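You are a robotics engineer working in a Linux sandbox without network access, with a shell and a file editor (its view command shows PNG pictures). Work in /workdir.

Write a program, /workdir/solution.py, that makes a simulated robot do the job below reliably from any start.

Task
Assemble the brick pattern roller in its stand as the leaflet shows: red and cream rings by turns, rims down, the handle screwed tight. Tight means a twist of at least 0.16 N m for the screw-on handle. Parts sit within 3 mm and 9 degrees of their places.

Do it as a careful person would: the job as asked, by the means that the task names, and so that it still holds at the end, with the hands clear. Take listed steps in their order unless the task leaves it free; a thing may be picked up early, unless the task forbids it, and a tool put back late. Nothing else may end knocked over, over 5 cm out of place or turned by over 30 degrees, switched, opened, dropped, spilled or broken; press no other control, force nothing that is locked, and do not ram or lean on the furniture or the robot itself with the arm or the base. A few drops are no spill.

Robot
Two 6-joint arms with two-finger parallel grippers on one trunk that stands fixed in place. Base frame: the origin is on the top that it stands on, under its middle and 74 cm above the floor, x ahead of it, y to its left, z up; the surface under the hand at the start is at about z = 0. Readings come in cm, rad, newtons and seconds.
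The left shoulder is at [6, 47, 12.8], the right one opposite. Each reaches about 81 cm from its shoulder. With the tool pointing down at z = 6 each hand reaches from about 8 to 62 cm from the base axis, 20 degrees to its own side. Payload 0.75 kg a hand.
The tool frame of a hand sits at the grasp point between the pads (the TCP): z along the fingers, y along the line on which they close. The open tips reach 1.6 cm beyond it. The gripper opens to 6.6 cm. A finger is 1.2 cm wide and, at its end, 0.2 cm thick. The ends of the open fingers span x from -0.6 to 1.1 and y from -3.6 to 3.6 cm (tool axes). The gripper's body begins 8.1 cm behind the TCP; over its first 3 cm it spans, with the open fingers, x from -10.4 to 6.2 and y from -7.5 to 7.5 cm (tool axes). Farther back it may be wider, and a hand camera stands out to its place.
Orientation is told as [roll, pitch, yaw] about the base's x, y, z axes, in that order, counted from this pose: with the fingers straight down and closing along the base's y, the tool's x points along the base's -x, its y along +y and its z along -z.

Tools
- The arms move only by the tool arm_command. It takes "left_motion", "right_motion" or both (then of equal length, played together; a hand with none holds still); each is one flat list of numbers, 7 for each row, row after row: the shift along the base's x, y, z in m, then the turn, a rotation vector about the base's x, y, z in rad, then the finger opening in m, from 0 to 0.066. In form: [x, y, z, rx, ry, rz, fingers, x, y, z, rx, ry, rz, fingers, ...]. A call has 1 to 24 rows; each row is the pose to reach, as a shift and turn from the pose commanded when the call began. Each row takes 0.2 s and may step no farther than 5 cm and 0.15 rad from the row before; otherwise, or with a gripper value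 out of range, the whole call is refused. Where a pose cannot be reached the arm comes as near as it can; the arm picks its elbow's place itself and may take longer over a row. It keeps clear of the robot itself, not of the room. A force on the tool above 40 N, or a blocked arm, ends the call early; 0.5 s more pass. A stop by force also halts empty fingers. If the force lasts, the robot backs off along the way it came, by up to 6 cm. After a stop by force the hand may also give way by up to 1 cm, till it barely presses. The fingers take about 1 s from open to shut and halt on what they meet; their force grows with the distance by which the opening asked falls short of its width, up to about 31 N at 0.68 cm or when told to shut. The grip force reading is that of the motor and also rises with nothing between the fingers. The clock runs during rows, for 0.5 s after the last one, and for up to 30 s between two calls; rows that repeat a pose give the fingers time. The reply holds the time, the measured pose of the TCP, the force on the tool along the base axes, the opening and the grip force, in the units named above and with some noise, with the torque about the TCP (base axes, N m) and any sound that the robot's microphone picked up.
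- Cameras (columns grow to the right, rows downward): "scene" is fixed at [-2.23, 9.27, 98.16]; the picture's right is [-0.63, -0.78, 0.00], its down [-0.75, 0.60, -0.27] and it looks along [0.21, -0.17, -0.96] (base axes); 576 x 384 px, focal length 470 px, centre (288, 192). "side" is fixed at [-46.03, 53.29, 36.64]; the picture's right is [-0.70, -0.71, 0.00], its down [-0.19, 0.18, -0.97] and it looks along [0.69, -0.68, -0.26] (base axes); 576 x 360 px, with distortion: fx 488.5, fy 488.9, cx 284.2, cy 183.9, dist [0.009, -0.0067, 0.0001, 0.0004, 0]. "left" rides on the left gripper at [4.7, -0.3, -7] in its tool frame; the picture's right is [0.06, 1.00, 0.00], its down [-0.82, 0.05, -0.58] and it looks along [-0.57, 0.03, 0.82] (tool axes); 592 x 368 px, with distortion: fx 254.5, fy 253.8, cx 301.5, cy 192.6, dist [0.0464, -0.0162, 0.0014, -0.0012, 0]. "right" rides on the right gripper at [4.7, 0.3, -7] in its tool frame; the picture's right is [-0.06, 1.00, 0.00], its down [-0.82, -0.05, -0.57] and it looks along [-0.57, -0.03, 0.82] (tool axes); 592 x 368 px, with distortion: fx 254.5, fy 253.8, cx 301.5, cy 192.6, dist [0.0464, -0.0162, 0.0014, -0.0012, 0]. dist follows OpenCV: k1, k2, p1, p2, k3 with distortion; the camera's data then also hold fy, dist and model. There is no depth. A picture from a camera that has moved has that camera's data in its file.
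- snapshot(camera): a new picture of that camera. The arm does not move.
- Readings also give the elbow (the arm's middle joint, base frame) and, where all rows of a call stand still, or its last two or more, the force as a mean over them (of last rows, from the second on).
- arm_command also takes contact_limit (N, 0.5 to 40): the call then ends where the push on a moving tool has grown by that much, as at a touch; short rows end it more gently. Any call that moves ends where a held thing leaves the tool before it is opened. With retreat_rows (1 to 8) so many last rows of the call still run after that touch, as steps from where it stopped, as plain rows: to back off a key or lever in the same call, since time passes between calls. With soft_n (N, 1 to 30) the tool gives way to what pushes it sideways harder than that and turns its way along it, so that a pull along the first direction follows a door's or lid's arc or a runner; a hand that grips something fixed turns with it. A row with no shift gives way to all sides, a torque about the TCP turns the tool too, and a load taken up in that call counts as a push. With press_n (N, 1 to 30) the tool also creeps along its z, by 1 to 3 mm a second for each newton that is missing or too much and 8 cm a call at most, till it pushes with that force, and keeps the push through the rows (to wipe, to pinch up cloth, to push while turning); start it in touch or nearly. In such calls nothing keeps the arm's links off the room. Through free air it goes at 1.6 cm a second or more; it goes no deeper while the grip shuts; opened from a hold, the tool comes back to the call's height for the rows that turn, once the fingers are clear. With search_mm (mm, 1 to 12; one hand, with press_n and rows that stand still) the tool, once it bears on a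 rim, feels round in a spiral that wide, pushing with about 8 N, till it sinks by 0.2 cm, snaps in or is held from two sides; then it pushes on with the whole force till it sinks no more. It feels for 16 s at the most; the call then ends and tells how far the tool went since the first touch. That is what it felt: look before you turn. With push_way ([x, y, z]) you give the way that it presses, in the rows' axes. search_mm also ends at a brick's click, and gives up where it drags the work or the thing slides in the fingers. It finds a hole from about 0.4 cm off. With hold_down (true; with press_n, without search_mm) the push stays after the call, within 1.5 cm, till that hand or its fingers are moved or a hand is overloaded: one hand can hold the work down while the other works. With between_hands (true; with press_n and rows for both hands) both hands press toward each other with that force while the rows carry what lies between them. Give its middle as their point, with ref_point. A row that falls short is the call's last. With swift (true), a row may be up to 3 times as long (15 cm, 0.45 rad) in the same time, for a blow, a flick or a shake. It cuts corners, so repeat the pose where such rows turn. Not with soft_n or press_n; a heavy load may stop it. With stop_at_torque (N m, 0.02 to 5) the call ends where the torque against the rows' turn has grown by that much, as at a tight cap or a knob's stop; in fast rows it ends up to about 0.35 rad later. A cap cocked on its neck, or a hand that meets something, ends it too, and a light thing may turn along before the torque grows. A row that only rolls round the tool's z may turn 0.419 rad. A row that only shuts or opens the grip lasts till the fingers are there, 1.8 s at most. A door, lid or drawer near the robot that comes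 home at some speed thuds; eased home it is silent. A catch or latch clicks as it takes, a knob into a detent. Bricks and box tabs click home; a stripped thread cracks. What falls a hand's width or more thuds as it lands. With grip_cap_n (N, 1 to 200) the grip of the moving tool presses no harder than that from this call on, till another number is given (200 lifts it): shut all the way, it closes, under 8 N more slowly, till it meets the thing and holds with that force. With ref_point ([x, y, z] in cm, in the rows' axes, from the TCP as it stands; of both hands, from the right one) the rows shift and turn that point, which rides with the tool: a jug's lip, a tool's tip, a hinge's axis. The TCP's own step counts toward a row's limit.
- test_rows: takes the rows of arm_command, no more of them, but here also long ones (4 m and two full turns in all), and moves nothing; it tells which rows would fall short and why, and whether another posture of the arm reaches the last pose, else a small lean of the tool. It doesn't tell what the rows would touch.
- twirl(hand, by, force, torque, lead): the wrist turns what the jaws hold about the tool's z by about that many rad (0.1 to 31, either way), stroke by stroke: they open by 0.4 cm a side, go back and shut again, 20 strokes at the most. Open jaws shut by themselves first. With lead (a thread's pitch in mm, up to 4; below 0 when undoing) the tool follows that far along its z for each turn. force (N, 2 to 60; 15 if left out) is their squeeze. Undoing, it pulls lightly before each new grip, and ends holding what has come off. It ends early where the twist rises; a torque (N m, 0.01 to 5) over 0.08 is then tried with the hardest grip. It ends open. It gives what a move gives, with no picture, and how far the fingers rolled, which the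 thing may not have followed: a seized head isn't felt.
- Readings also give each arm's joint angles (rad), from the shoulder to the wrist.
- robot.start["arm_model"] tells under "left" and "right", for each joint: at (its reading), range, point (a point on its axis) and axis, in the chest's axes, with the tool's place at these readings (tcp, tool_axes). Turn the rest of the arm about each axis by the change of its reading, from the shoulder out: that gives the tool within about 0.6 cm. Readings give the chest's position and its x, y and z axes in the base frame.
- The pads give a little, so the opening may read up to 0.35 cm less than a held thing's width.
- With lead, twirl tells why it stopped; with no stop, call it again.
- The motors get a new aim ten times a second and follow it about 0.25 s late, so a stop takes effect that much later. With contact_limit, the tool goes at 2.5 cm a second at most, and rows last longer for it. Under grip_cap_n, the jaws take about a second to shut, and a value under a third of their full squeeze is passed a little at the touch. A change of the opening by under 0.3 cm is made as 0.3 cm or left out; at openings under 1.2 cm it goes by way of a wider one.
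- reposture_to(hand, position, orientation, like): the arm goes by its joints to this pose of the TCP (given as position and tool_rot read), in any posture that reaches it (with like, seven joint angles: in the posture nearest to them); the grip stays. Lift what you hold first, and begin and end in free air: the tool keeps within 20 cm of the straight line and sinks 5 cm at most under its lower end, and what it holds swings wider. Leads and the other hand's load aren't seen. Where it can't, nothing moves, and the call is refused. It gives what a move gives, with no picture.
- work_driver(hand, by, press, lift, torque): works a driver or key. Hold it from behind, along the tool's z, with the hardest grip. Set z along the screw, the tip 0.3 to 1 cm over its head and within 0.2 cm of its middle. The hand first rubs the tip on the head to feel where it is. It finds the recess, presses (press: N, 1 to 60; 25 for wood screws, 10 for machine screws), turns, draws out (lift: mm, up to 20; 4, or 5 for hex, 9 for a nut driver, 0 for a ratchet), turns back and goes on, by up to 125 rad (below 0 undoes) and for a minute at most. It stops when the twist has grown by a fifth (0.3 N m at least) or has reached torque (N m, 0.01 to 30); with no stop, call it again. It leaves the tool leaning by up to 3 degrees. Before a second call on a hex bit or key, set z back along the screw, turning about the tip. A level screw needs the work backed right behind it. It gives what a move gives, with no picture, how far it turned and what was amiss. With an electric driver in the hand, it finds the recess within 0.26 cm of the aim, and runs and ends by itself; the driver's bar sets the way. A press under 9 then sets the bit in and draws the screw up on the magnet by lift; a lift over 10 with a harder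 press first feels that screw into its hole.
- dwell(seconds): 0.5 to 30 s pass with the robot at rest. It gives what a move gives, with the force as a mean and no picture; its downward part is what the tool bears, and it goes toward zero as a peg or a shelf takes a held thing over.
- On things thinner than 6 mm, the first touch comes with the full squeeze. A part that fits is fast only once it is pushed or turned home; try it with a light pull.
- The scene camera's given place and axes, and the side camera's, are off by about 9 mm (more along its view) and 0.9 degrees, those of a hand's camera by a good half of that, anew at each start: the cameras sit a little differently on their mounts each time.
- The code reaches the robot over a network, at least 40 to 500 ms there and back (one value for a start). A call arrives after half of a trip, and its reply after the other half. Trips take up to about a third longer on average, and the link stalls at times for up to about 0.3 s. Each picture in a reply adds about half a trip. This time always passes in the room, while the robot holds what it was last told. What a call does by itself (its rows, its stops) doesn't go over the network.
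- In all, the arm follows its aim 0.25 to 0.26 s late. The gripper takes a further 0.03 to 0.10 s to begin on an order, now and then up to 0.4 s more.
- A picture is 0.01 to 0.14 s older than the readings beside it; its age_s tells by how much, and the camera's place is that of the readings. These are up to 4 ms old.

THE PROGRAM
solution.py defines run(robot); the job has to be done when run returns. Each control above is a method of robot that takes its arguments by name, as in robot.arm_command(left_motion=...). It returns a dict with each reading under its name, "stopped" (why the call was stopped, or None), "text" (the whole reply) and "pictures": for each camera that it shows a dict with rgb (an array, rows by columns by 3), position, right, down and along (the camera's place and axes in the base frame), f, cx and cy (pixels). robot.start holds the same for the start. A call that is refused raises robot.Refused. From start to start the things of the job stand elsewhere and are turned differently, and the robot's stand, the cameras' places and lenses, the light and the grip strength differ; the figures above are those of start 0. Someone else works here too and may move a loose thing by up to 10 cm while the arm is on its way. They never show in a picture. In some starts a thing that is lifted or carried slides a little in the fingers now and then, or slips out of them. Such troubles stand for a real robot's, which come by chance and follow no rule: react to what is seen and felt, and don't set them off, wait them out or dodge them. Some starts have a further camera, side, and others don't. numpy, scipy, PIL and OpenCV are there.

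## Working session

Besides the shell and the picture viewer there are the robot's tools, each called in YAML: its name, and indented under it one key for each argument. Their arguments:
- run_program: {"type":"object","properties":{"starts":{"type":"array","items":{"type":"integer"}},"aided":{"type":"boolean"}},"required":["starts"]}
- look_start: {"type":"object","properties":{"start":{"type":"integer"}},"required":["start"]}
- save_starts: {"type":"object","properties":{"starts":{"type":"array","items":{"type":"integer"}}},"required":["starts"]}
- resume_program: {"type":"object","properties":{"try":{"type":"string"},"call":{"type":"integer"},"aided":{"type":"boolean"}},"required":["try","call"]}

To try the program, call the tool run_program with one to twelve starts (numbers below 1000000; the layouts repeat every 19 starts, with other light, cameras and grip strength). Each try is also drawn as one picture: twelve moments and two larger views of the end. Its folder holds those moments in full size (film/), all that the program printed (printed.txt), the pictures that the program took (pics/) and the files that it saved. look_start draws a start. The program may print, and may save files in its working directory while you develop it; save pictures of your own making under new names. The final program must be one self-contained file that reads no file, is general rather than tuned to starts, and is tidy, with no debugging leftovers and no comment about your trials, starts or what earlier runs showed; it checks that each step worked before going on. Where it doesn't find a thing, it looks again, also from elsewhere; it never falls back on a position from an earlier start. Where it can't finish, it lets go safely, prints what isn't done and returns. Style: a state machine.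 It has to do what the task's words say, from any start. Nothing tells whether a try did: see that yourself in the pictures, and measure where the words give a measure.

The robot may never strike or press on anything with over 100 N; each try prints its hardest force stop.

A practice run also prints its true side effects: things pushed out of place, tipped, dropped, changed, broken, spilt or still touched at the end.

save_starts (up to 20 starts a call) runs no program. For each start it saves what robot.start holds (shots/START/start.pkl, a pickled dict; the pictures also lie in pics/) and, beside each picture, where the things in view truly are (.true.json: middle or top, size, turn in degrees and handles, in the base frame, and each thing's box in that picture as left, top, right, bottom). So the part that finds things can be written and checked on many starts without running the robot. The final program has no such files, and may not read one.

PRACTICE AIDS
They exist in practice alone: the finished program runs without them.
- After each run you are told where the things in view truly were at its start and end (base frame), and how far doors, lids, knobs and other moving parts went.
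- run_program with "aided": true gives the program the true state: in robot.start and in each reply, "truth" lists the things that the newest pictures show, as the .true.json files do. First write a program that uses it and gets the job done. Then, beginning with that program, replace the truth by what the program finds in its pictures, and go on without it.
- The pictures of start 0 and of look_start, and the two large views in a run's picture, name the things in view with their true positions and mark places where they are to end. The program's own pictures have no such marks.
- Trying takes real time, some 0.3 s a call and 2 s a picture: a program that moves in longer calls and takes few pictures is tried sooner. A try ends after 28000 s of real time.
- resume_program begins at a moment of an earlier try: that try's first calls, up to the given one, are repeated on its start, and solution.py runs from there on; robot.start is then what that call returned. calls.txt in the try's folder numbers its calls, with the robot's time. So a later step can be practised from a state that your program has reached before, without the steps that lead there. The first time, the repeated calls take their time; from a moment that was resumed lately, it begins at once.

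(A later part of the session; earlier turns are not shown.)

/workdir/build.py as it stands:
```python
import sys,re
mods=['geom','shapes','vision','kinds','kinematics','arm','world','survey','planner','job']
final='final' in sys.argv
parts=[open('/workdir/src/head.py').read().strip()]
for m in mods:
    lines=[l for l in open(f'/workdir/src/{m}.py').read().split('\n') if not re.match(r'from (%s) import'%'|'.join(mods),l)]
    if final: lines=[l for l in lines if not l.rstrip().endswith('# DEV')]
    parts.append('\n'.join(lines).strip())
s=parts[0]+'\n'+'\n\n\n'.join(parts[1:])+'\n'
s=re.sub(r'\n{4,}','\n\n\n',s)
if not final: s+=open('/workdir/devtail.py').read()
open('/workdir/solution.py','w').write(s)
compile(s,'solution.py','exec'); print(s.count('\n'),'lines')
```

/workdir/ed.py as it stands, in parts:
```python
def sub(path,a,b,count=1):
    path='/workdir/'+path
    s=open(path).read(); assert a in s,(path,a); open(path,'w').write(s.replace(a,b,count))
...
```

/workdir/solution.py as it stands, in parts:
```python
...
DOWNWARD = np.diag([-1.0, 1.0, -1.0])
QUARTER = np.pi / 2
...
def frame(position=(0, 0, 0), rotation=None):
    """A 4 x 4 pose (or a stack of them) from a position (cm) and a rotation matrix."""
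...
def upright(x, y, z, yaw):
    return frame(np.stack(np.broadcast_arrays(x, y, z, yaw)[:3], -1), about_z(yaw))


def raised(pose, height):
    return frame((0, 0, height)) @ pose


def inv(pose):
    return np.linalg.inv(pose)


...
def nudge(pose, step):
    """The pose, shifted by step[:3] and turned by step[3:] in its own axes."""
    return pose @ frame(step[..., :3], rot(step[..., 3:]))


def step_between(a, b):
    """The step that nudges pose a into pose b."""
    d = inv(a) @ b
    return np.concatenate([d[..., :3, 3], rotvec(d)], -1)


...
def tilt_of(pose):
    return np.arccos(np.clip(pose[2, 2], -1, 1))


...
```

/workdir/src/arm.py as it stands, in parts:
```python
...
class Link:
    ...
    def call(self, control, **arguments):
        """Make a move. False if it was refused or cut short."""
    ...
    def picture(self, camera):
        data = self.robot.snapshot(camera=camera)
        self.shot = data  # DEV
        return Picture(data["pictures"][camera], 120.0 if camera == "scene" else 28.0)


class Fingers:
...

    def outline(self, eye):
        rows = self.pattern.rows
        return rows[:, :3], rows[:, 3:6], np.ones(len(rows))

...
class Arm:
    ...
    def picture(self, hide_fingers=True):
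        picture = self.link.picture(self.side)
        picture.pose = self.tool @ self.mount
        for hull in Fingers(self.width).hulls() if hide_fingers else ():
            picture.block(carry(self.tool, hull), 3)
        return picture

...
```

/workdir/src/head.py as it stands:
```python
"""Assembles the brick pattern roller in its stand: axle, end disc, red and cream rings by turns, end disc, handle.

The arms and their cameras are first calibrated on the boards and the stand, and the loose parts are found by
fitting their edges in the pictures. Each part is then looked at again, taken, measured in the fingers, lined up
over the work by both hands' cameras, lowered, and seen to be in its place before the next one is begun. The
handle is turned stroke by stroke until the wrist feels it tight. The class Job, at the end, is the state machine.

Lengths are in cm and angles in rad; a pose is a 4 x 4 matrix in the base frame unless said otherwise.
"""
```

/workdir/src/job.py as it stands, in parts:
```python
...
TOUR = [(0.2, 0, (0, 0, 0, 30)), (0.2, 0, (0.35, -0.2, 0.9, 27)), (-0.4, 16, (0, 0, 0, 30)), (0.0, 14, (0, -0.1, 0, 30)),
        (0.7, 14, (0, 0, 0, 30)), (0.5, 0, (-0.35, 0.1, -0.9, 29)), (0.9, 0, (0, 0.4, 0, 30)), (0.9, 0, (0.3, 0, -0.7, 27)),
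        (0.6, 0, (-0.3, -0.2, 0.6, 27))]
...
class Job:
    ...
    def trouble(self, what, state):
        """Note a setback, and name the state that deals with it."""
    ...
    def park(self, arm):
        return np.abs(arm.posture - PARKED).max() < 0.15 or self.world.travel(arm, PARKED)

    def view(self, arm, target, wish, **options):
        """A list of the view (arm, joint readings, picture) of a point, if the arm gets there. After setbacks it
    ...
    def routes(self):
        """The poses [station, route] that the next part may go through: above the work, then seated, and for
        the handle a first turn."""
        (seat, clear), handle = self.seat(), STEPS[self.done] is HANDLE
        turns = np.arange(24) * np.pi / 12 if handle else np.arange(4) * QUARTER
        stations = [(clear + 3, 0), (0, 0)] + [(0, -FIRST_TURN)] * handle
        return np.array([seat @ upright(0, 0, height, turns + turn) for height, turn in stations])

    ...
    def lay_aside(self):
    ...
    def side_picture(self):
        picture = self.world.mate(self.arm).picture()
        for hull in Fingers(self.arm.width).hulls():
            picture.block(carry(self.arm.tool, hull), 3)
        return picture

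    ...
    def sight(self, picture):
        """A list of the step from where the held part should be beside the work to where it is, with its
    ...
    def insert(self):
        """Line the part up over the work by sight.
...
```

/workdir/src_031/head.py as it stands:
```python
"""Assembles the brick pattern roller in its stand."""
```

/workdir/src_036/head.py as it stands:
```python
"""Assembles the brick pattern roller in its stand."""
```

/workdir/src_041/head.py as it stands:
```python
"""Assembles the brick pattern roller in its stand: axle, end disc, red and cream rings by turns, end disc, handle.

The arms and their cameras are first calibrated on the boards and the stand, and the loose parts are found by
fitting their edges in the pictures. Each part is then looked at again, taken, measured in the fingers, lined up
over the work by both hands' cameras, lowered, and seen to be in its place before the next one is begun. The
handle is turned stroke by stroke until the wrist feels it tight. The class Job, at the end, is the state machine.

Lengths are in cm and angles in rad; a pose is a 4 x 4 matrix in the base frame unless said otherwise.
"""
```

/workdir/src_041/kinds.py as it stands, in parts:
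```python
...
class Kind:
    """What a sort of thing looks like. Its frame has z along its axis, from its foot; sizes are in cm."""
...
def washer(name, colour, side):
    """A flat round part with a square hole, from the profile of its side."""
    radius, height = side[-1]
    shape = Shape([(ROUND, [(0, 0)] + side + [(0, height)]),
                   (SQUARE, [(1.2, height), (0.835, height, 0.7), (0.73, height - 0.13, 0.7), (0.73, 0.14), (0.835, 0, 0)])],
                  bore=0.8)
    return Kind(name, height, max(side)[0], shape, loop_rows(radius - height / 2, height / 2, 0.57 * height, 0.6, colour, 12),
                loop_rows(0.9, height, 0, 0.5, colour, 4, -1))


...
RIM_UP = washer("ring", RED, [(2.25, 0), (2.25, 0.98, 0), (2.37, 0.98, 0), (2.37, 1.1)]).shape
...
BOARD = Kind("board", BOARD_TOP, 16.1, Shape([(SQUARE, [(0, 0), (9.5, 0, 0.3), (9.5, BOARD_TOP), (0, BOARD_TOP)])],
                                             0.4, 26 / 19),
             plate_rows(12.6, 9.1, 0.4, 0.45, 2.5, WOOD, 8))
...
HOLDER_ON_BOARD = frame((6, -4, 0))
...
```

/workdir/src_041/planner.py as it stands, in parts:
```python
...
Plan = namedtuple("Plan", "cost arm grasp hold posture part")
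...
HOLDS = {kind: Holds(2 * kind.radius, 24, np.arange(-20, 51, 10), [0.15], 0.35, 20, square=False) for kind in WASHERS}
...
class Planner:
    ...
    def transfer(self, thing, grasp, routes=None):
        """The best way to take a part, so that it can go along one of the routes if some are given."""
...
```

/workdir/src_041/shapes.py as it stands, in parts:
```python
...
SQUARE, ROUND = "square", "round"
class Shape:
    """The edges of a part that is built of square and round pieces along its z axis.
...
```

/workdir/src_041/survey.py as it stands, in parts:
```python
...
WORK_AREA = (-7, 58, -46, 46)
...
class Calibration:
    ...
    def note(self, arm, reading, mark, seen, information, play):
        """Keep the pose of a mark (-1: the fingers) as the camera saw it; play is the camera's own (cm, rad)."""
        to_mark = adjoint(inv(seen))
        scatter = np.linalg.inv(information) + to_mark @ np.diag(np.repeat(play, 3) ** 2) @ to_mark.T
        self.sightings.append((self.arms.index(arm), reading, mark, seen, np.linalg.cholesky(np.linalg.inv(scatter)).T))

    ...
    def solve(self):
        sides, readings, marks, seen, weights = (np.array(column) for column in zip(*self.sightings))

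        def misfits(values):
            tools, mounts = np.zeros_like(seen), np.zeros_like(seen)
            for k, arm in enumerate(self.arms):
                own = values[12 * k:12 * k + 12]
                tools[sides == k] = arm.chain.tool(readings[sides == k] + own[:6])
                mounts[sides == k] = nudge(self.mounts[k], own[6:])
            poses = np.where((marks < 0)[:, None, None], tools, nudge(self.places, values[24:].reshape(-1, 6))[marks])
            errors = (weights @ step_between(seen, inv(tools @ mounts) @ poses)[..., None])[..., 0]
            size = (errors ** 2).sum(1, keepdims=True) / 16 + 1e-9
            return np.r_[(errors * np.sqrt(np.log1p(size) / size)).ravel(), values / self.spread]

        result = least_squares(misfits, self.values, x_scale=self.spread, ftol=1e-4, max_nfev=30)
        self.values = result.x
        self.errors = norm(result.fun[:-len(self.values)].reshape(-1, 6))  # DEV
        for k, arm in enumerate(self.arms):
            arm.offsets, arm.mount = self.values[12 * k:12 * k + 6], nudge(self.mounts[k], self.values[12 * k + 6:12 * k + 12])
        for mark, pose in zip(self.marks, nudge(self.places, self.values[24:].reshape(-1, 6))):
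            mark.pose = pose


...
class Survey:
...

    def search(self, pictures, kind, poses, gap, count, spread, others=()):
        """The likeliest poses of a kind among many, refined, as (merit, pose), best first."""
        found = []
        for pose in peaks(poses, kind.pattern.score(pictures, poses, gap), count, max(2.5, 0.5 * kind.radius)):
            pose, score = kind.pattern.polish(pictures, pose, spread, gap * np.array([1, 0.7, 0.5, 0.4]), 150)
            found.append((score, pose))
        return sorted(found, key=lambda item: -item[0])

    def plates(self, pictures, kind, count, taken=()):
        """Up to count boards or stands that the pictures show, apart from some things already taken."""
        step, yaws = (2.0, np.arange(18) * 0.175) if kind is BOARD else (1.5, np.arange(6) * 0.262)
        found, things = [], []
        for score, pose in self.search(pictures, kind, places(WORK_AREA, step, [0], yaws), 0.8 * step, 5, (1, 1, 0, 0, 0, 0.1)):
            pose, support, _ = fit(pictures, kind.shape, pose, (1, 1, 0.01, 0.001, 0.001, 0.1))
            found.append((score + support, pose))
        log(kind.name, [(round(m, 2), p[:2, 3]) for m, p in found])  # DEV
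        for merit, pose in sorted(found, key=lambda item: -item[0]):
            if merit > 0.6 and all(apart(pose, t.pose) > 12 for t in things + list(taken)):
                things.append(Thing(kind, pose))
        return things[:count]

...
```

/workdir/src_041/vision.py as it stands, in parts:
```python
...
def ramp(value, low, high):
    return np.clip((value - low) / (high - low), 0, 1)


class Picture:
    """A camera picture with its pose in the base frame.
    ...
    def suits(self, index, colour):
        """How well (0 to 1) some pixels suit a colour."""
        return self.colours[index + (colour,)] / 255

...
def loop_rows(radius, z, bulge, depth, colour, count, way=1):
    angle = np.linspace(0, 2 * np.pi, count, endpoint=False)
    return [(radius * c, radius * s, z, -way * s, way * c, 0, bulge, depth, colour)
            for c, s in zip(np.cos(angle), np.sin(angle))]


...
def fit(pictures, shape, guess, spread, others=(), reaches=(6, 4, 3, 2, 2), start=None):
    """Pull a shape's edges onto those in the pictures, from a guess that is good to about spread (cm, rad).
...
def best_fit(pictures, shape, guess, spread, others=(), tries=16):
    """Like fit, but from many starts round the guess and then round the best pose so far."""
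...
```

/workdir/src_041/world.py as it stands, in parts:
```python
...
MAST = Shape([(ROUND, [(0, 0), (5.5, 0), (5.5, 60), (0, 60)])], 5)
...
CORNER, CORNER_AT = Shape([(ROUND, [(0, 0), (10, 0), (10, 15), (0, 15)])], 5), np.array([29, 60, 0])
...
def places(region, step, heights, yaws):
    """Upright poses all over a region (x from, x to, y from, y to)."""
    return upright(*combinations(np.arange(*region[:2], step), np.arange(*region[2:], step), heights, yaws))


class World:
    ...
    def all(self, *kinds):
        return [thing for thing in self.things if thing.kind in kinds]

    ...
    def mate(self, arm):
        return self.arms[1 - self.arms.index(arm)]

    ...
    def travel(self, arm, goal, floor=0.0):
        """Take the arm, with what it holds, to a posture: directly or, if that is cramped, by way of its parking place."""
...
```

```bash
cd /workdir && sed -n 260,610p src/job.py
```

```text
    def inspect(self):
        """See that the part is in the fingers, and for a ring, which way up."""
        part, picture = self.part, self.look_at_load()
        compare(self, [part])  # DEV
        if picture is None:
            return self.trouble("the %s is not to be seen in the fingers" % part.kind.name, "set_down")
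        if self.shifting:
            return self.trouble("the %s lay awkwardly" % part.kind.name, "set_down")
        if part.kind in (RED_RING, CREAM_RING) and rim_up(picture, part):
            return self.trouble("the %s lay rim up" % part.kind.name, "turn_over")
        return "carry"

    def turn_over(self):
        """Pass the ring to the other hand, which takes it from its far side."""
        giver, ring = self.arm, self.part
        plan, offer = self.planner.passing(giver)
        if not (np.isfinite(plan.cost) and self.park(plan.arm) and self.world.travel(giver, offer) and giver.holding):
            return self.trouble("the %s could not be held out" % ring.kind.name, "set_down")
        ring.pose = giver.tool @ giver.hold @ OVERTURNED
        failure, self.arm = self.reach(plan), giver
        if failure:
            return self.trouble("the %s could not be passed on" % ring.kind.name, "set_down")
        self.let_go()
        self.arm, plan.arm.load = plan.arm, ring
        return "inspect"

    def look_at_load(self):
        """Take a picture and see in it how the part lies in the fingers. None if it doesn't show the part."""
        arm, part = self.arm, self.part
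        picture = arm.picture()
        arm.square_up()
        pose, support, _ = seek([picture], part.shape, arm.tool @ arm.hold, np.repeat((0.2, 0.05), 3))
        log('in hand %.2f' % support, step_between(arm.hold, inv(arm.tool) @ pose), 'width', arm.width)  # DEV
        if support < 0.5: show('hand', picture, (part.shape, pose))  # DEV
        if support < 0.3 or not arm.holding:
            return None
        part.pose, arm.hold = pose, inv(arm.tool) @ pose
        return picture

    def set_down(self):
        """Lay the held part on a free place, from which it can be taken to the work if there is one."""
        return "choose" if self.lay_aside() else self.trouble("the %s could not be laid down" % self.part.kind.name, "set_down")

    def lay_aside(self):
        arm, part, routes = self.arm, self.part, self.planner.spots(self.part)
        costs, postures = self.planner.route(arm, routes)
        costs += 0.05 * apart(routes[1], part.pose)
        options = []
        for route in CHANCE.permutation(np.flatnonzero(costs < costs.min() + 4))[:80]:
            part.pose = routes[1, route]
            options.append((costs[route] + min(self.planner.transfer(part, HOLDS[part.kind], self.routes()).cost, 100), route))
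        log('spots', routes.shape[1], len(options), sorted(options)[:3], routes[1, min(options)[1]][:3, 2:].T if options else '')  # DEV
        if not (options and self.park(self.world.mate(arm)) and self.world.travel(arm, postures[0, min(options)[1]])):
            return False
        self.look_at_load()
        part.pose = routes[1, min(options)[1]]
        arm.slide(part.pose @ inv(arm.hold), free=False)
        self.let_go()
        return True

    def let_go(self):
        self.arm.load = None
        self.arm.grip(self.arm.grasp.opening)
        self.arm.back_off(4)

    # Putting it on

    def carry(self):
        """Take the part to above the work, and the other hand to where it can watch."""
        arm, routes = self.arm, self.routes()
        costs, postures = self.planner.route(arm, routes)
        log('route', costs.min())  # DEV
        if costs.min() > DEAR:
            return self.trouble("the %s can't be put on as it is held" % self.part.kind.name, "set_down")
        self.turn = yaw_of(inv(self.seat()[0]) @ routes[1, costs.argmin()])
        above = postures[0, costs.argmin()]
        if not ((np.abs(above - arm.posture).max() < 0.5 or self.park(self.world.mate(arm))) and self.world.travel(arm, above)):
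            return self.trouble("the way to the stand is blocked", "find_stand")
        self.watch(postures[:, costs.argmin()])
        return "insert"

    def watch(self, postures, round_by=0.0):
        """Take the free hand to where it sees the work from the side, clear of some postures of the other."""
        watcher, (seat, clear) = self.world.mate(self.arm), self.seat()
        wish = (0, 0.5, 0, 24) + CHANCE.normal(size=4) * (0.15, 0.15, 0.3, 1) * (len(self.setbacks) > 1)
        posture = self.world.viewpoint(watcher, raised(seat, clear - 1)[:3, 3], wish, round_by, floor=7, other=postures)
        watcher.opening, self.watched_from = OPEN, round_by
        if posture is not None and np.abs(posture - watcher.posture).max() > 0.1:
            self.world.travel(watcher, posture)

    def side_picture(self):
        picture = self.world.mate(self.arm).picture()
        for hull in Fingers(self.arm.width).hulls():
            picture.block(carry(self.arm.tool, hull), 3)
        return picture

    def find_work(self, picture):
        """Fit the roller, or the bare stand, in one picture: its pose, its support and its information."""
        stand, screen = self.world.one(STAND), (self.part.shape, self.part.pose)
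        whole = stand.shape.joined(self.roller.shape, SOCKET_FLOOR) if self.done else stand.shape
        pose, support, information = seek([picture], whole, stand.pose, LOOSE, [screen])
        log('  work %.2f' % support, step_between(stand.pose, pose))  # DEV
        self.shown = [(whole, pose, [screen])]  # DEV
        if self.done:
            pose, _, information = fit([picture], self.roller.shape, pose @ inv(stand.pose) @ self.roller.pose,
                                       (0.1, 0.1, 0.1, 0.015, 0.015, 0.03), [(stand.shape, pose), screen])
        return pose, support, information

    def sight(self, picture):
        """A list of the step from where the held part should be beside the work to where it is, with its
        information, if a picture shows both."""
        work, part = self.work()[-1], self.part
        pose, support, information = self.find_work(picture)
        expected = pose @ inv(work.pose) @ part.pose
        held, borne, own = seek([picture], part.shape, expected, LOOSE, [(work.shape, pose)])
        lever, ray = adjoint(inv(expected) @ pose), np.r_[(inv(expected) @ picture.pose)[:3, 3], 0, 0, 0]
        scatter = (np.linalg.inv(own) + lever @ np.linalg.inv(information) @ lever.T + np.outer(ray, ray) * 0.02 ** 2
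                   + np.diag(np.repeat((0.05, 0.012), 3) ** 2))
        log('  sight %.2f %.2f' % (support, borne), step_between(expected, held), np.sqrt(np.diag(scatter)))  # DEV
        show('sight', picture, *self.shown, (part.shape, held, [(work.shape, pose)]))  # DEV
        return [(step_between(expected, held), np.linalg.inv(scatter))] if support > 0.45 and borne > 0.35 else []

    def sight_work(self, spread):
        """Place the work anew by how both hands' cameras show it beside the held part; where that leaves doubt,
        the free hand also looks from another side. False if they don't show it."""
        arm, part, before, own = self.arm, self.part, self.arm.hold, self.look_at_load()
        if own is None:
            return False
        sights = [(step_between(arm.hold, before), np.diag(1 / spread ** 2))] + self.sight(own) + self.sight(self.side_picture())
        step, doubt, agreed = fuse(sights)
        if doubt > 0.14 or not agreed:
            self.watch([arm.posture, arm.chain.posture(self.tool_at(0), arm.posture)], ROUND_BY - self.watched_from)
            sights += self.sight(self.side_picture())
            step, doubt, _ = fuse(sights)
        if len(sights) < 2 or doubt > 1 or not arm.holding:
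            return False
        self.move_work(frame(-part.pose[:3, :3] @ step[:3]) @ self.world.one(STAND).pose)
        arm.hold = arm.hold @ frame(rotation=rot(step[3:]))
        log('fused', step, '%.2f' % doubt, 'offset', self.offset()); compare(self, [part, self.work()[-1]])  # DEV
        return True

    def tool_at(self, height, aside=(0, 0, 0)):
        return frame(aside) @ self.seat()[0] @ upright(0, 0, height, self.turn) @ inv(self.arm.hold)

    def offset(self):
        """Where the held part is from its seat, in the seat's axes."""
        return step_between(self.seat()[0] @ upright(0, 0, 0, self.turn), self.arm.tool @ self.arm.hold)

    def insert(self):
        """Line the part up over the work by sight.

        At a touch the hand gives way forward, so it aims a little short; after setbacks also a little off at random.
        """
        arm, name, clear = self.arm, self.part.kind.name, self.seat()[1]
        short = 0.015 * (arm.hold[:3, 2] @ arm.hold[:3, 3]) * arm.tool[:3, 2]
        self.aside = (short + CHANCE.normal(size=3) * 0.1 * (len(self.setbacks) > 1)) * (1, 1, 0)
        for gap, spread in ((1.4, UNSEEN), (0.8, SEEN)):
            if not self.sight_work(spread):
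                return self.trouble("the work is not to be seen below the " + name, "find_stand")
            if not arm.settle(self.tool_at(clear + gap, self.aside), 0.1):
                return self.trouble("the %s met something above the work" % name, "carry")
        return "start_thread" if self.part.kind is HANDLE else "lower"

    def lift_off(self, what):
        """Lift the part clear of the work for another try."""
        self.arm.slide(raised(self.arm.tool, self.seat()[1] + 3 - self.offset()[2]), free=False)
        return self.trouble("the %s %s" % (self.part.kind.name, what), "carry")

    def lower(self):
        """Lower the part step by step while it follows. The axle is let go only once it is seen in its socket."""
        arm, clear, push = self.arm, self.seat()[1], 0.0
        for height in np.unique(np.r_[clear - np.array([0.3, 0.8, 1.4, 2.0]), np.arange(clear - 3, 0.5, -1.5), 0].clip(0))[::-1]:
            arm.slide(self.tool_at(height - push, self.aside * (height > clear - 1)), free=False)
            reached = self.offset()[2]
            push = np.clip(push + 0.7 * (reached - height), -0.4, 0.4)
            log('  lower %.1f' % height, self.offset(), self.link.readings[arm.side + '_wrist_force'])  # DEV
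            if not arm.holding or reached > max(height + 0.55, clear - 1.6):
                return self.lift_off("did not go on")
            if reached > height + 0.6:
                break
        if self.part.kind is AXLE:
            offset = self.find_mounted()
            if offset is None or offset[2, 3] > clear - 1.5:
                return self.lift_off("is not to be seen in its socket")
        self.let_go()
        return "check"

    def find_mounted(self):
        """Look from the side for the part on the work. Gives its pose in the seat's frame, if it is there."""
        part, (seat, clear), picture = self.part, self.seat(), self.side_picture()
        work, part.pose = self.work()[bool(self.done)], seat @ upright(0, 0, 0, self.turn)
        pose, seen, _ = self.find_work(picture)
        picture.pose, screens, found = work.pose @ inv(pose) @ picture.pose, [(work.shape, work.pose)], []
        for height in np.arange(0, clear + 0.3, 0.2):
            pose, support, _ = fit([picture], part.shape, seat @ upright(0, 0, height, self.turn),
                                   (0.04, 0.04, 0.15, 0.025, 0.025, 0.1), screens, (4, 3, 2, 2))
            merit = part.kind.merit(support, [picture], pose, screens)
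            found.append((merit - 0.05 * ((inv(seat) @ pose)[2, 3] > SEATED), pose))
        merit, part.pose = max(found, key=lambda item: item[0])
        _last[0] = picture  # DEV
        log('check', part.kind.name, '%.2f %.2f %.2f' % (seen, merit, found[0][0]), (inv(seat) @ part.pose)[:3, 3], 'tilt %.1f' % np.degrees(tilt_of(inv(seat) @ part.pose)))  # DEV
        show('check', picture, (work.shape, work.pose, [(part.shape, part.pose)]), (part.shape, part.pose, screens)); compare(self, [part, work])  # DEV
        return inv(seat) @ part.pose if seen > 0.35 and merit > 0.8 else None

    def check(self):
        """See whether the part that was let go is in its place; in doubt, also from another side."""
        part, seat, self.released = self.part, self.seat()[0], True
        for round_by in (self.watched_from, ROUND_BY - self.watched_from):
            self.watch([self.arm.posture], round_by)
            offset = self.find_mounted()
            if offset is not None and offset[2, 3] < SEATED + THREAD * (part.kind is HANDLE and not self.tight):
                break
        if offset is None:
            return self.trouble("the %s is not to be seen on the work" % part.kind.name, "look_round")
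        self.released = False
        self.world.things = [thing for thing in self.world.things if thing is not part] + [part]
        if part.kind is HANDLE:
            self.threaded = True
            return "take_handle" if not self.tight else "finish" if offset[2, 3] < SEATED else "give_up"
        if offset[2, 3] > SEATED:
            self.plan, self.shifting = self.planner.transfer(part, HOLDS[part.kind], self.routes()), False
            return self.trouble("the %s is stuck on its way" % part.kind.name, "pick" if np.isfinite(self.plan.cost) else "check")
        part.pose = seat
        if self.done:
            self.roller.shape = self.roller.shape.joined(part.shape, (inv(self.roller.pose) @ seat)[2, 3])
            self.world.things.remove(part)
        else:
            self.roller = part
        self.done, self.setbacks = self.done + 1, []
        null_merit(self)  # DEV
        for arm in self.arms:
            arm.shunned.clear()
        return "choose"

    # Screwing the handle on

    def arc(self, end, start, stop, push):
        """Postures that turn the held handle between two angles, counted from a pose of it."""
        postures = [self.arm.posture]
        for turn in np.linspace(start, stop, int(abs(stop - start) / 0.095) + 2)[1:]:
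            postures.append(self.arm.chain.posture(end @ upright(0, 0, -push, turn) @ inv(self.arm.hold), postures[-1]))
        return postures[1:]

    def start_thread(self):
        """Set the handle on the stud and give it a first turn. It is let go only if it holds in a light pull."""
        arm, (seat, clear) = self.arm, self.seat()
        for height in (clear + 0.2, THREAD - PUSH - 0.15):
            arm.slide(self.tool_at(height, self.aside), free=False)
            log('  lower %.1f' % height, self.offset(), self.link.readings[arm.side + '_wrist_force'])  # DEV
        if norm(self.offset()[:2]) > 0.5:
            return self.lift_off("missed the stud")
        resting = seat @ upright(0, 0, THREAD, self.turn)
        if not (arm.follow(self.arc(resting, 0, -FIRST_TURN, PUSH + 0.15), free=False) and self.pull()):
            arm.follow(self.arc(resting, self.offset()[5], 0.2, 0), free=False)
            return self.lift_off("did not take the thread")
        self.turn -= FIRST_TURN
        log('  turned', self.offset(), self.link.readings[arm.side + '_wrist_force']); self.side_picture(); compare(self, [self.part, self.roller])  # DEV
        self.let_go()
        return "check"

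    def pull(self):
        """Whether the roller is seen to come along when the handle is lifted a little."""
        arm, start, before = self.arm, self.arm.tool, self.find_work(self.side_picture())[0]
        arm.slide(raised(start, PULL), free=False)
        picture, lift = self.side_picture(), arm.tool[2, 3] - start[2, 3]
        fits = [fit([picture], self.roller.shape, raised(before, height), (0.1, 0.1, 0.08, 0.02, 0.02, 0.03), reaches=(3, 2, 2))
                for height in np.linspace(0, lift, 5)]
        rise = max(fits, key=lambda found: found[1])[0][2, 3] - before[2, 3]
        log('  pull %.2f %.2f' % (lift, rise), np.array([f[1] for f in fits]), self.link.readings[arm.side + '_wrist_force']); compare(self, [self.part, self.roller])  # DEV
        arm.slide(raised(start, -0.1), free=False)
        return rise > 0.4 * lift > 0

    def take_handle(self):
        """Take the handle anew, with the hand and the hold that turn it best."""
        handle = self.part
        plan, end, self.stroke = self.planner.strokes(handle)
        if not np.isfinite(plan.cost):
            return self.trouble("neither hand can turn the handle", "look_round")
        handle.pose = upright(*handle.pose[:3, 3], end + self.stroke - (end + self.stroke - yaw_of(handle.pose)) % QUARTER)
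        first = plan.arm.chain.posture(handle.pose @ inv(plan.hold) @ frame(-APPROACH * UP), plan.posture)
        failure = self.reach(plan._replace(posture=first))
        if failure:
            return failure
        middle = handle.kind.height / 2 * UP
        self.arm.hold, self.stroke_end = plan.hold, upright(*(carry(handle.pose, [middle])[0] - middle), end)
        return "screw"

    def angle(self):
        """How much of a stroke is left."""
        return self.stroke / 2 + wrap(yaw_of(inv(self.stroke_end) @ self.arm.tool @ self.arm.hold) - self.stroke / 2)

    def screw(self):
        """Turn the handle stroke by stroke, and in small steps once the twist rises, till it is tight."""
        arm, angle, turned, small_steps, idle = self.arm, self.angle(), 0.0, 0, [0.0]
        while turned < 2 * np.pi * MOST_TURNS and small_steps < 20 and not self.tight:
            if angle < 0.03:
                arm.grip(arm.grasp.opening)
                arm.follow(self.arc(self.stroke_end, angle, self.stroke - 0.1, 0))
                arm.settle(self.stroke_end @ upright(0, 0, 0, self.stroke) @ inv(arm.hold), 0.35)
                arm.grip(0)
                angle = self.stroke
                if not arm.grasp.fits(arm.width, arm.hold):
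                    break
            goal = max(0, angle - (0.05 if small_steps else QUARTER / 6))
            limit = {} if small_steps else {"stop_at_torque": 0.16}
            free = arm.follow(self.arc(self.stroke_end, angle, goal, PUSH), free=False, **limit)
            goal = goal if free else self.angle()
            turned, angle, twist = turned + angle - goal, goal, arm.twist / arm.hold[2, 2]
            rise = twist - np.median(idle)
            small_steps, self.tight = (small_steps + 1) * (not free or rise > 0.1), rise > TIGHT
            idle += [twist] * (not small_steps)
            log('stroke %.2f turns %.2f' % (angle, turned / 2 / np.pi), free, 'twist %.3f rise %.3f' % (twist, rise), step_between(self.stroke_end @ upright(0, 0, 0, angle), arm.tool @ arm.hold), arm.width, self.link.readings[arm.side + '_wrist_force']); truths(self)  # DEV
        self.let_go()
        self.turn = yaw_of(inv(self.seat()[0]) @ self.stroke_end) + angle
        return "check" if self.tight else self.trouble("the handle did not come tight", "check")

    # Ending

    def finish(self):
        for arm in (self.arm, self.world.mate(self.arm)):
            self.park(arm)
        print("The roller is assembled, and its handle is tight.")

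    def give_up(self):
        """Lay down what is held, on a free place or else where it was taken, and draw back."""
        arm = self.arm
        if arm.load and not self.lay_aside() and self.world.travel(arm, self.plan.posture):
            arm.back_off(-APPROACH)
        if not arm.opening:
            self.let_go()
        for arm in (arm, self.world.mate(arm)):
            self.park(arm)
        return "report"

    def report(self):
        left = ", ".join(kind.name for kind in STEPS[self.done + self.threaded:]) or "nothing"
        reason = self.setbacks[-1] if self.setbacks else "the handle is not seated"
        print("Stopped: %s. Still to be put on: %s. The handle is not screwed home." % (reason, left))


def run(robot):
    Job(robot).run()
```

```bash
cd /workdir && ls runs | tail -15 && cat l.sh && sed -n 1,200p runs/043_start4001/printed.txt | grep -v "miss\|settle\|travel" | cut -c1-200 | sed -n 25,110p
```

```text
041_start3018
041_start3019
042_start3011
043_start2005
043_start28
043_start4000
043_start4001
043_start4002
043_start4003
043_start4004
043_start4005
043_start4006
043_start4007
043_start4008
043_start4009
#!/bin/bash
# l.sh RUN from to [exclude-regex] [width]
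awk -v a=$2 -v b=$3 '$1>=a && $1<=b' /workdir/runs/$1/log.txt | grep -v -E "head pan.*\]$" | grep -v -E "${4:-   miss |settle|travel|  pic }" | sed 's/  */ /g' | cut -c1-${5:-170} | head -${6:-60}
```

```bash
cd /workdir && ls runs/043_start4001 | head -30; bash l.sh 043_start4001 100 300 "" 190 70
```

```text
calls.txt
ck000.pkl
ck073.pkl
ck081.pkl
ck082.pkl
ck087.pkl
ck097.pkl
ck098.pkl
ck101.pkl
ck142.pkl
ck150.pkl
ck151.pkl
ck156.pkl
ck164.pkl
ck165.pkl
ck169.pkl
ck188.pkl
ck196.pkl
ck198.pkl
ck208.pkl
ck209.pkl
ck211.pkl
ck223.pkl
ck234.pkl
ck235.pkl
ck246.pkl
ck247.pkl
ck251.pkl
ck261.pkl
ck272.pkl
139 part * axle 1.34 0.80 [ 36.7 -31.2 1.4] 94
139 part axle 0.81 0.51 [ 37.2 -31.2 0.9] 80
139 STATE choose call 73 done 0
139 STATE pick call 73 done 0
139 plan axle 7.3 right lean 90 [ 36.714 -31.217 1.414] [0.362 0.188 1.843 0.091 1.14 0.432]
164 look axle 1.47 0.79 [-0.153 0.161 -0.14 -0.012 -0.024 -0.011]
165 look axle 1.42 0.75 [ 0.037 0.025 -0.023 0.001 0.005 -0.004]
166 at grasp [-0.102 -0.01 -0.111 -0.001 -0.006 0.003]
168 gripped 2.14
170 STATE inspect call 81 done 0
170 in hand 0.68 [-0.231 0.04 0.102 0.007 0.041 -0.043] width 2.14
170 TROUBLE the axle lay awkwardly -> set_down
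170 STATE set_down call 82 done 0
170 spots 3248 80 [(6.333537877895146, 94), (6.425969287956929, 172), (6.4275424527653975, 160)] [[ 0.996 0. -0.09 ] [ 27.51 -39.012 2.125]]
177 in hand 0.69 [-0.016 -0.002 0.001 -0.001 0.003 -0.044] width 2.14
181 STATE choose call 87 done 0
181 STATE pick call 87 done 0
181 plan axle 5.9 right lean 55 [ 27.51 -39.012 2.125] [0.168 0.561 1.477 0.111 1.796 0.154]
184 look axle 1.37 0.78 [-0.111 -0.127 -0.136 0.001 0.009 -0.005]
187 look axle 1.42 0.81 [-0.121 0.071 -0.026 0.003 0.017 -0.015]
188 at grasp [-0.047 -0.001 -0.024 -0.001 -0.002 0.003]
190 gripped 1.34
191 STATE inspect call 97 done 0
191 in hand 0.81 [ 0.129 0.074 -0.005 0.004 -0.006 -0.012] width 1.34
191 STATE carry call 98 done 0
191 route 1.2193648862762925
193 TEXT arm_command stopped in row 6 (right hand): the held thing left the tool; the commanded pose is now the measured one
196 TROUBLE the axle slipped out of the fingers -> look_round
196 STATE look_round call 101 done 0
198 board [(1.46, ([ 19.903, -23.245])), (1.3, ([20.197, 16.874])), (0.69, ([ 25.454, -23.211])), (0.52, ([ 20.183, -31.264])), (0.52, ([14.354, 16.981]))]
198 stand [(1.45, ([17.754, -3.718])), (1.39, ([17.754, -3.719])), (0.62, ([58.016, 24.691])), (0.59, ([11.666, 1.003])), (0.55, ([51.334, 19.51 ]))]
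198 leaflet [(2.29, ([46.283, -2.475, 12.926])), (1.25, ([61.501, 2.753, 12.51 ])), (0.87, ([64.634, 17.973, 13.164])), (0.94, ([ 62.417, -21.007, 13.261]))]
258 leaflet [(2.32, ([46.37 , -2.313, 13.764])), (1.36, ([46.551, 12.012, 13.757])), (1.14, ([ 46.399, -13.769, 13.771])), (0.8, ([ 64.67 , -28.032, 12.88 ]))]
258 holder [0.45, 0.18, 0.18, 0.15]
258 part * end disc 1.43 0.68 [ 12.2 -18.8 0.9] 2
258 part * end disc 1.40 0.66 [ 26.2 -18.6 0.8] 3
258 part * cream ring 1.38 0.65 [27. 25.2 1.3] 2
258 part * cream ring 1.32 0.59 [29.9 12.6 1. ] 4
258 part * cream ring 1.25 0.53 [20.1 12.5 0.9] 5
258 part * axle 1.01 0.64 [ 34.7 -23.6 1.9] 95
258 part axle 1.01 0.63 [ 34.7 -23.6 1.9] 95
258 part * red ring 1.20 0.54 [10.6 19.1 0.6] 4
258 part red ring 1.20 0.53 [10.6 19.1 0.7] 2
258 part * red ring 1.18 0.54 [11.5 12.8 0.9] 3
258 part * handle 1.16 0.62 [ 12.2 -27.8 0.9] 1
258 part handle 1.07 0.61 [ 40.5 -25. 1.7] 94
258 part * red ring 1.06 0.61 [18.9 27.1 0.8] 16
258 STATE choose call 142 done 0
258 STATE pick call 142 done 0
258 plan axle 5.1 right lean 110 [ 34.694 -23.592 1.939] [ 0.727 0.063 2.022 -0.223 0.872 1.084]
288 look axle 1.36 0.75 [-0.536 0.194 -0.09 0.006 0.033 -0.026]
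289 look axle 1.32 0.73 [ 0.432 0.054 0.046 0.003 -0.028 -0.043]
290 at grasp [ 0.028 0.109 -0.022 -0.005 0.01 0.003]
292 gripped 2.14
293 STATE inspect call 150 done 0
293 in hand 0.72 [ 0.164 0.244 0.226 0.004 -0.008 0.002] width 2.14
293 TROUBLE the axle lay awkwardly -> set_down
293 STATE set_down call 151 done 0
293 spots 3264 80 [(6.971125013605155, 118), (7.1015474706475405, 168), (7.120314419090113, 173)] [[ 0.863 0.498 -0.09 ] [ 31.844 -40.328 2.125]]
```

```bash
cd /workdir && cp -r src src_043 && python build.py final && grep -n "DEV\|log(\|show(\|dump(\|compare(\|stunt\|checkpoint\|truth\|_tb\|open(\|pickle\|null_merit\|_last" solution.py; python - <<'E'
import ast,re
s=open('/workdir/solution.py').read()
t=ast.parse(s)
names={}
for n in ast.walk(t):
    if isinstance(n,(ast.FunctionDef,ast.ClassDef)): names[n.name]=n.lineno
    elif isinstance(n,ast.Assign):
        for tt in n.targets:
            for x in ast.walk(tt):
                if isinstance(x,ast.Name): names[x.id]=n.lineno
                if isinstance(x,ast.Attribute): names[x.attr]=n.lineno
for k,l in names.items():
    if len(re.findall(r'\b'+re.escape(k)+r'\b',s))<2: print('unused',k,l)
print(max(len(l) for l in s.split('\n')), sum(len(l)>130 for l in s.split('\n')), sum(len(l)>120 for l in s.split('\n')))
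E
python -m pyflakes solution.py 2>&1 | head
```

```text
1900 lines
274:        red, green, blue = np.moveaxis(np.log(cv2.GaussianBlur(rgb, (0, 0), 0.9) + 6), 2, 0)
135 5 47
python3.13: No module named pyflakes
```

```bash
cd /workdir && cat > lint.py <<'E'
import ast,re
s=open('/workdir/solution.py').read()
t=ast.parse(s)
for f in ast.walk(t):
    if isinstance(f,ast.FunctionDef):
        loads={n.id for n in ast.walk(f) if isinstance(n,ast.Name) and isinstance(n.ctx,ast.Load)}
        stores={n.id for n in ast.walk(f) if isinstance(n,ast.Name) and isinstance(n.ctx,ast.Store)}
        args={a.arg for a in f.args.args+f.args.kwonlyargs}
        un=(stores|args)-loads-{'_','self'}
        if un: print(f.name,f.lineno,un)
attrs_store={n.attr for n in ast.walk(t) if isinstance(n,ast.Attribute) and isinstance(n.ctx,ast.Store)}
attrs_load={n.attr for n in ast.walk(t) if isinstance(n,ast.Attribute) and isinstance(n.ctx,ast.Load)}
print('attrs never read',attrs_store-attrs_load)
for i,l in enumerate(s.split('\n'),1):
    if len(l)>128: print(i,len(l))
E
python lint.py
```

```text
outline 617 {'eye'}
search 1094 {'others'}
attrs never read set()
859 135
1027 129
1137 129
1159 131
1193 132
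1300 131
1311 130
1417 132
1697 129
1739 129
1785 130
```

```bash
cd /workdir && cat ed.py; awk 'length>124 {print FILENAME":"FNR": "$0}' src/*.py | grep -v "# DEV"
```

```text
def sub(path,a,b,count=1):
    path='/workdir/'+path
    s=open(path).read(); assert a in s,(path,a); open(path,'w').write(s.replace(a,b,count))
def between(path,a,b,new):
    """replace from the start of a up to (not including) b; b=None: to the end"""
    path='/workdir/'+path
    s=open(path).read(); i=s.index(a); j=s.index(b,i) if b else len(s); open(path,'w').write(s[:i]+new+s[j:])
src/arm.py:74:         read = frame(start[side + "_position"], Rotation.from_euler("xyz", start[side + "_tool_rot"]).as_matrix() @ DOWNWARD)
src/arm.py:178:         done = self.link.call("reposture_to", hand=self.side, position=pose[:3, 3].tolist(), like=np.insert(aim, 2, 0).tolist(),
src/job.py:92:         views = sum((self.view(arm, (1 - share, share) @ ends + (ahead, 0, 0), wish, **options) for share, ahead, wish in TOUR), [])
src/job.py:301:         return "choose" if self.lay_aside() else self.trouble("the %s could not be laid down" % self.part.kind.name, "set_down")
src/job.py:310:             options.append((costs[route] + min(self.planner.transfer(part, HOLDS[part.kind], self.routes()).cost, 100), route))
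src/job.py:336:         if not ((np.abs(above - arm.posture).max() < 0.5 or self.park(self.world.mate(arm))) and self.world.travel(arm, above)):
src/job.py:388:         sights = [(step_between(arm.hold, before), np.diag(1 / spread ** 2))] + self.sight(own) + self.sight(self.side_picture())
src/job.py:431:         for height in np.unique(np.r_[clear - np.array([0.3, 0.8, 1.4, 2.0]), np.arange(clear - 3, 0.5, -1.5), 0].clip(0))[::-1]:
src/job.py:481:             return self.trouble("the %s is stuck on its way" % part.kind.name, "pick" if np.isfinite(self.plan.cost) else "check")
src/job.py:525:         fits = [fit([picture], self.roller.shape, raised(before, height), (0.1, 0.1, 0.08, 0.02, 0.02, 0.03), reaches=(3, 2, 2))
src/kinds.py:20:                    (SQUARE, [(1.2, height), (0.835, height, 0.7), (0.73, height - 0.13, 0.7), (0.73, 0.14), (0.835, 0, 0)])],
src/kinds.py:22:     return Kind(name, height, max(side)[0], shape, loop_rows(radius - height / 2, height / 2, 0.57 * height, 0.6, colour, 12),
src/planner.py:92:             options.append((Plan(prices[k] + costs[best], taker, grasp, grasp.poses[best], postures[0, best], ring), offers[0, k]))
src/planner.py:103:         ground = world.ground(core[:, :, None] + (kind.radius + 1) * np.r_[np.eye(3)[:2], -np.eye(3)[:2]]).reshape(len(poses), -1)
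src/shapes.py:26:         return Shape(self.pieces + [(kind, [(p[0], p[1] + height) + p[2:] for p in profile]) for kind, profile in other.pieces])
src/survey.py:75:                 self.note(arm, reading, index, inv(picture.pose) @ pose, information - np.diag(0.98 / spread ** 2), (0.1, 0.003))
src/survey.py:96:             arm.offsets, arm.mount = self.values[12 * k:12 * k + 6], nudge(self.mounts[k], self.values[12 * k + 6:12 * k + 12])
src/survey.py:133:     usual, turned = (best_fit([picture], shape, ring.pose, np.repeat((0.3, 0.05), 3))[1] for shape in (ring.kind.shape, RIM_UP))
src/survey.py:156:         for score, pose in self.search(pictures, kind, places(WORK_AREA, step, [0], yaws), 0.8 * step, 5, (1, 1, 0, 0, 0, 0.1)):
src/survey.py:189:         poses = [board.pose @ upright(0, 0, 0, turn) @ HOLDER_ON_BOARD for board in self.world.all(BOARD) for turn in (0, np.pi)]
src/survey.py:208:         turned = [fit(pictures, thing.shape, pose @ upright(0, 0, 0, turn), (0.1, 0.1, 0.1, 0.02, 0.02, 0.2), others, (3, 2, 2))
src/survey.py:212:         thing.pose, support, _ = fit(pictures, thing.shape, thing.pose @ turn, np.r_[np.full(3, max(spread[:3])), spread[3:], 0.5],
src/survey.py:248:                 yield merit - 0.2 * ramp(tilt_of(thing.pose), 0.1, 0.3) - 0.3 * ramp(gap, 0.4, 1.2) - 0.15 * (len(best) == 1), thing
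src/vision.py:115:                 total[part] += weight * (seen * np.sqrt(picture.suits(inside, colour) * contrast / (contrast + 0.012))).mean(1)
src/world.py:69:         solids = [(t.shape, t.pose) for t in self.things if t not in ignore] + [(MAST, np.eye(4)), (CORNER, frame(middle + CORNER_AT))]
```

```bash
cd /workdir && python - <<'E'
from ed import *
sub('src/arm.py','''        read = frame(start[side + "_position"], Rotation.from_euler("xyz", start[side + "_tool_rot"]).as_matrix() @ DOWNWARD)
        self.mount = inv(read) @ Picture(start["pictures"][side]).pose''','''        axes = Rotation.from_euler("xyz", start[side + "_tool_rot"]).as_matrix() @ DOWNWARD
        self.mount = inv(frame(start[side + "_position"], axes)) @ Picture(start["pictures"][side]).pose''')
sub('src/arm.py','''        done = self.link.call("reposture_to", hand=self.side, position=pose[:3, 3].tolist(), like=np.insert(aim, 2, 0).tolist(),
                              orientation=Rotation.from_matrix(pose[:3, :3] @ DOWNWARD).as_euler("xyz").tolist())''','''        done = self.link.call("reposture_to", hand=self.side, position=pose[:3, 3].tolist(),
                              orientation=Rotation.from_matrix(pose[:3, :3] @ DOWNWARD).as_euler("xyz").tolist(),
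                              like=np.insert(aim, 2, 0).tolist())''')
sub('src/job.py','''        views = sum((self.view(arm, (1 - share, share) @ ends + (ahead, 0, 0), wish, **options) for share, ahead, wish in TOUR), [])
''','''        views = []
        for share, ahead, wish in TOUR:
            views += self.view(arm, (1 - share, share) @ ends + (ahead, 0, 0), wish, **options)
''')
sub('src/job.py','''        return "choose" if self.lay_aside() else self.trouble("the %s could not be laid down" % self.part.kind.name, "set_down")
''','''        if self.lay_aside():
            return "choose"
        return self.trouble("the %s could not be laid down" % self.part.kind.name, "set_down")
''')
sub('src/job.py','''            options.append((costs[route] + min(self.planner.transfer(part, HOLDS[part.kind], self.routes()).cost, 100), route))
''','''            onward = self.planner.transfer(part, HOLDS[part.kind], self.routes())
            options.append((costs[route] + min(onward.cost, 100), route))
''')
sub('src/job.py','''        if not ((np.abs(above - arm.posture).max() < 0.5 or self.park(self.world.mate(arm))) and self.world.travel(arm, above)):
''','''        near = np.abs(above - arm.posture).max() < 0.5
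        if not ((near or self.park(self.world.mate(arm))) and self.world.travel(arm, above)):
''')
sub('src/job.py','''        sights = [(step_between(arm.hold, before), np.diag(1 / spread ** 2))] + self.sight(own) + self.sight(self.side_picture())
''','''        sights = [(step_between(arm.hold, before), np.diag(1 / spread ** 2))]
        sights += self.sight(own) + self.sight(self.side_picture())
''')
sub('src/job.py','''        for height in np.unique(np.r_[clear - np.array([0.3, 0.8, 1.4, 2.0]), np.arange(clear - 3, 0.5, -1.5), 0].clip(0))[::-1]:
''','''        heights = np.r_[clear - np.array([0.3, 0.8, 1.4, 2.0]), np.arange(clear - 3, 0.5, -1.5), 0]
        for height in np.unique(heights.clip(0))[::-1]:
''')
sub('src/job.py','''            return self.trouble("the %s is stuck on its way" % part.kind.name, "pick" if np.isfinite(self.plan.cost) else "check")
''','''            remedy = "pick" if np.isfinite(self.plan.cost) else "check"
            return self.trouble("the %s is stuck on its way" % part.kind.name, remedy)
''')
sub('src/job.py','''        fits = [fit([picture], self.roller.shape, raised(before, height), (0.1, 0.1, 0.08, 0.02, 0.02, 0.03), reaches=(3, 2, 2))
                for height in np.linspace(0, lift, 5)]''','''        fits = [fit([picture], self.roller.shape, raised(before, height), (0.1, 0.1, 0.08, 0.02, 0.02, 0.03),
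                    reaches=(3, 2, 2)) for height in np.linspace(0, lift, 5)]''')
sub('src/kinds.py','''    shape = Shape([(ROUND, [(0, 0)] + side + [(0, height)]),
                   (SQUARE, [(1.2, height), (0.835, height, 0.7), (0.73, height - 0.13, 0.7), (0.73, 0.14), (0.835, 0, 0)])],
                  bore=0.8)
    return Kind(name, height, max(side)[0], shape, loop_rows(radius - height / 2, height / 2, 0.57 * height, 0.6, colour, 12),
''','''    hole = [(1.2, height), (0.835, height, 0.7), (0.73, height - 0.13, 0.7), (0.73, 0.14), (0.835, 0, 0)]
    shape = Shape([(ROUND, [(0, 0)] + side + [(0, height)]), (SQUARE, hole)], bore=0.8)
    return Kind(name, height, max(side)[0], shape,
                loop_rows(radius - height / 2, height / 2, 0.57 * height, 0.6, colour, 12),
''')
sub('src/planner.py','''            options.append((Plan(prices[k] + costs[best], taker, grasp, grasp.poses[best], postures[0, best], ring), offers[0, k]))
''','''            plan = Plan(prices[k] + costs[best], taker, grasp, grasp.poses[best], postures[0, best], ring)
            options.append((plan, offers[0, k]))
''')
sub('src/planner.py','''        ground = world.ground(core[:, :, None] + (kind.radius + 1) * np.r_[np.eye(3)[:2], -np.eye(3)[:2]]).reshape(len(poses), -1)
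''','''        around = (kind.radius + 1) * np.r_[np.eye(3)[:2], -np.eye(3)[:2]]
        ground = world.ground(core[:, :, None] + around).reshape(len(poses), -1)
''')
sub('src/shapes.py','''        return Shape(self.pieces + [(kind, [(p[0], p[1] + height) + p[2:] for p in profile]) for kind, profile in other.pieces])
''','''        lifted = [(kind, [(p[0], p[1] + height) + p[2:] for p in profile]) for kind, profile in other.pieces]
        return Shape(self.pieces + lifted)
''')
sub('src/survey.py','''                self.note(arm, reading, index, inv(picture.pose) @ pose, information - np.diag(0.98 / spread ** 2), (0.1, 0.003))
''','''                gained = information - np.diag(0.98 / spread ** 2)
                self.note(arm, reading, index, inv(picture.pose) @ pose, gained, (0.1, 0.003))
''')
sub('src/survey.py','''            arm.offsets, arm.mount = self.values[12 * k:12 * k + 6], nudge(self.mounts[k], self.values[12 * k + 6:12 * k + 12])
''','''            own = self.values[12 * k:12 * k + 12]
            arm.offsets, arm.mount = own[:6], nudge(self.mounts[k], own[6:])
''')
sub('src/survey.py','''    usual, turned = (best_fit([picture], shape, ring.pose, np.repeat((0.3, 0.05), 3))[1] for shape in (ring.kind.shape, RIM_UP))
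''','''    spread = np.repeat((0.3, 0.05), 3)
    usual, turned = (best_fit([picture], shape, ring.pose, spread)[1] for shape in (ring.kind.shape, RIM_UP))
''')
sub('src/survey.py','''        found, things = [], []
        for score, pose in self.search(pictures, kind, places(WORK_AREA, step, [0], yaws), 0.8 * step, 5, (1, 1, 0, 0, 0, 0.1)):
''','''        poses, found, things = places(WORK_AREA, step, [0], yaws), [], []
        for score, pose in self.search(pictures, kind, poses, 0.8 * step, 5, (1, 1, 0, 0, 0, 0.1)):
''')
sub('src/survey.py','''        poses = [board.pose @ upright(0, 0, 0, turn) @ HOLDER_ON_BOARD for board in self.world.all(BOARD) for turn in (0, np.pi)]
''','''        poses = [board.pose @ upright(0, 0, 0, turn) @ HOLDER_ON_BOARD
                 for board in self.world.all(BOARD) for turn in (0, np.pi)]
''')
sub('src/survey.py','''        turned = [fit(pictures, thing.shape, pose @ upright(0, 0, 0, turn), (0.1, 0.1, 0.1, 0.02, 0.02, 0.2), others, (3, 2, 2))
                  for turn in np.arange(-3, 3) * QUARTER / 6]''','''        turned = [fit(pictures, thing.shape, pose @ upright(0, 0, 0, turn), (0.1, 0.1, 0.1, 0.02, 0.02, 0.2),
                      others, (3, 2, 2)) for turn in np.arange(-3, 3) * QUARTER / 6]''')
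sub('src/survey.py','''        thing.pose, support, _ = fit(pictures, thing.shape, thing.pose @ turn, np.r_[np.full(3, max(spread[:3])), spread[3:], 0.5],
                                     others, (3, 2, 2), pose)''','''        doubt = np.r_[np.full(3, max(spread[:3])), spread[3:], 0.5]
        thing.pose, support, _ = fit(pictures, thing.shape, thing.pose @ turn, doubt, others, (3, 2, 2), pose)''')
sub('src/survey.py','''                yield merit - 0.2 * ramp(tilt_of(thing.pose), 0.1, 0.3) - 0.3 * ramp(gap, 0.4, 1.2) - 0.15 * (len(best) == 1), thing
''','''                doubt = 0.2 * ramp(tilt_of(thing.pose), 0.1, 0.3) + 0.3 * ramp(gap, 0.4, 1.2) + 0.15 * (len(best) == 1)
                yield merit - doubt, thing
''')
sub('src/survey.py','def search(self, pictures, kind, poses, gap, count, spread, others=()):','def search(self, pictures, kind, poses, gap, count, spread):')
sub('src/vision.py','''                total[part] += weight * (seen * np.sqrt(picture.suits(inside, colour) * contrast / (contrast + 0.012))).mean(1)
''','''                match = np.sqrt(picture.suits(inside, colour) * contrast / (contrast + 0.012))
                total[part] += weight * (seen * match).mean(1)
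''')
sub('src/world.py','''        solids = [(t.shape, t.pose) for t in self.things if t not in ignore] + [(MAST, np.eye(4)), (CORNER, frame(middle + CORNER_AT))]
''','''        solids = [(t.shape, t.pose) for t in self.things if t not in ignore]
        solids += [(MAST, np.eye(4)), (CORNER, frame(middle + CORNER_AT))]
''')
sub('src/survey.py','''        result = least_squares(misfits, self.values, x_scale=self.spread, ftol=1e-4, max_nfev=30)
        self.values = result.x
''','''        result = least_squares(misfits, self.values, x_scale=self.spread, ftol=1e-4, max_nfev=30)
        self.values = result.x
''')
sub('src/arm.py','''    def outline(self, eye):
        rows''','''    def outline(self, _eye):
        rows''')
E
python build.py final; python lint.py; python -c "import solution"; grep -n "DEV" solution.py; sed -n 1,30p solution.py
```

```text
1920 lines
outline 619 {'_eye'}
attrs never read set()
"""Assembles the brick pattern roller in its stand: axle, end disc, red and cream rings by turns, end disc, handle.

The arms and their cameras are first calibrated on the boards and the stand, and the loose parts are found by
fitting their edges in the pictures. Each part is then looked at again, taken, measured in the fingers, lined up
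over the work by both hands' cameras, lowered, and seen to be in its place before the next one is begun. The
handle is turned stroke by stroke until the wrist feels it tight. The class Job, at the end, is the state machine.

Lengths are in cm and angles in rad; a pose is a 4 x 4 matrix in the base frame unless said otherwise.
"""
import itertools
import re
from collections import namedtuple

import cv2
import numpy as np
from scipy.optimize import least_squares
from scipy.spatial.transform import Rotation

UP = np.array([0.0, 0.0, 1.0])
DOWNWARD = np.diag([-1.0, 1.0, -1.0])
QUARTER = np.pi / 2


def rot(vector):
    """Rotation matrix of a rotation vector (or a stack of them)."""
    return Rotation.from_rotvec(np.array(vector, float)).as_matrix()


def about(axis, angle):
    """Rotation (or a stack of them) about the x, y or z axis, given as 0, 1 or 2."""
```

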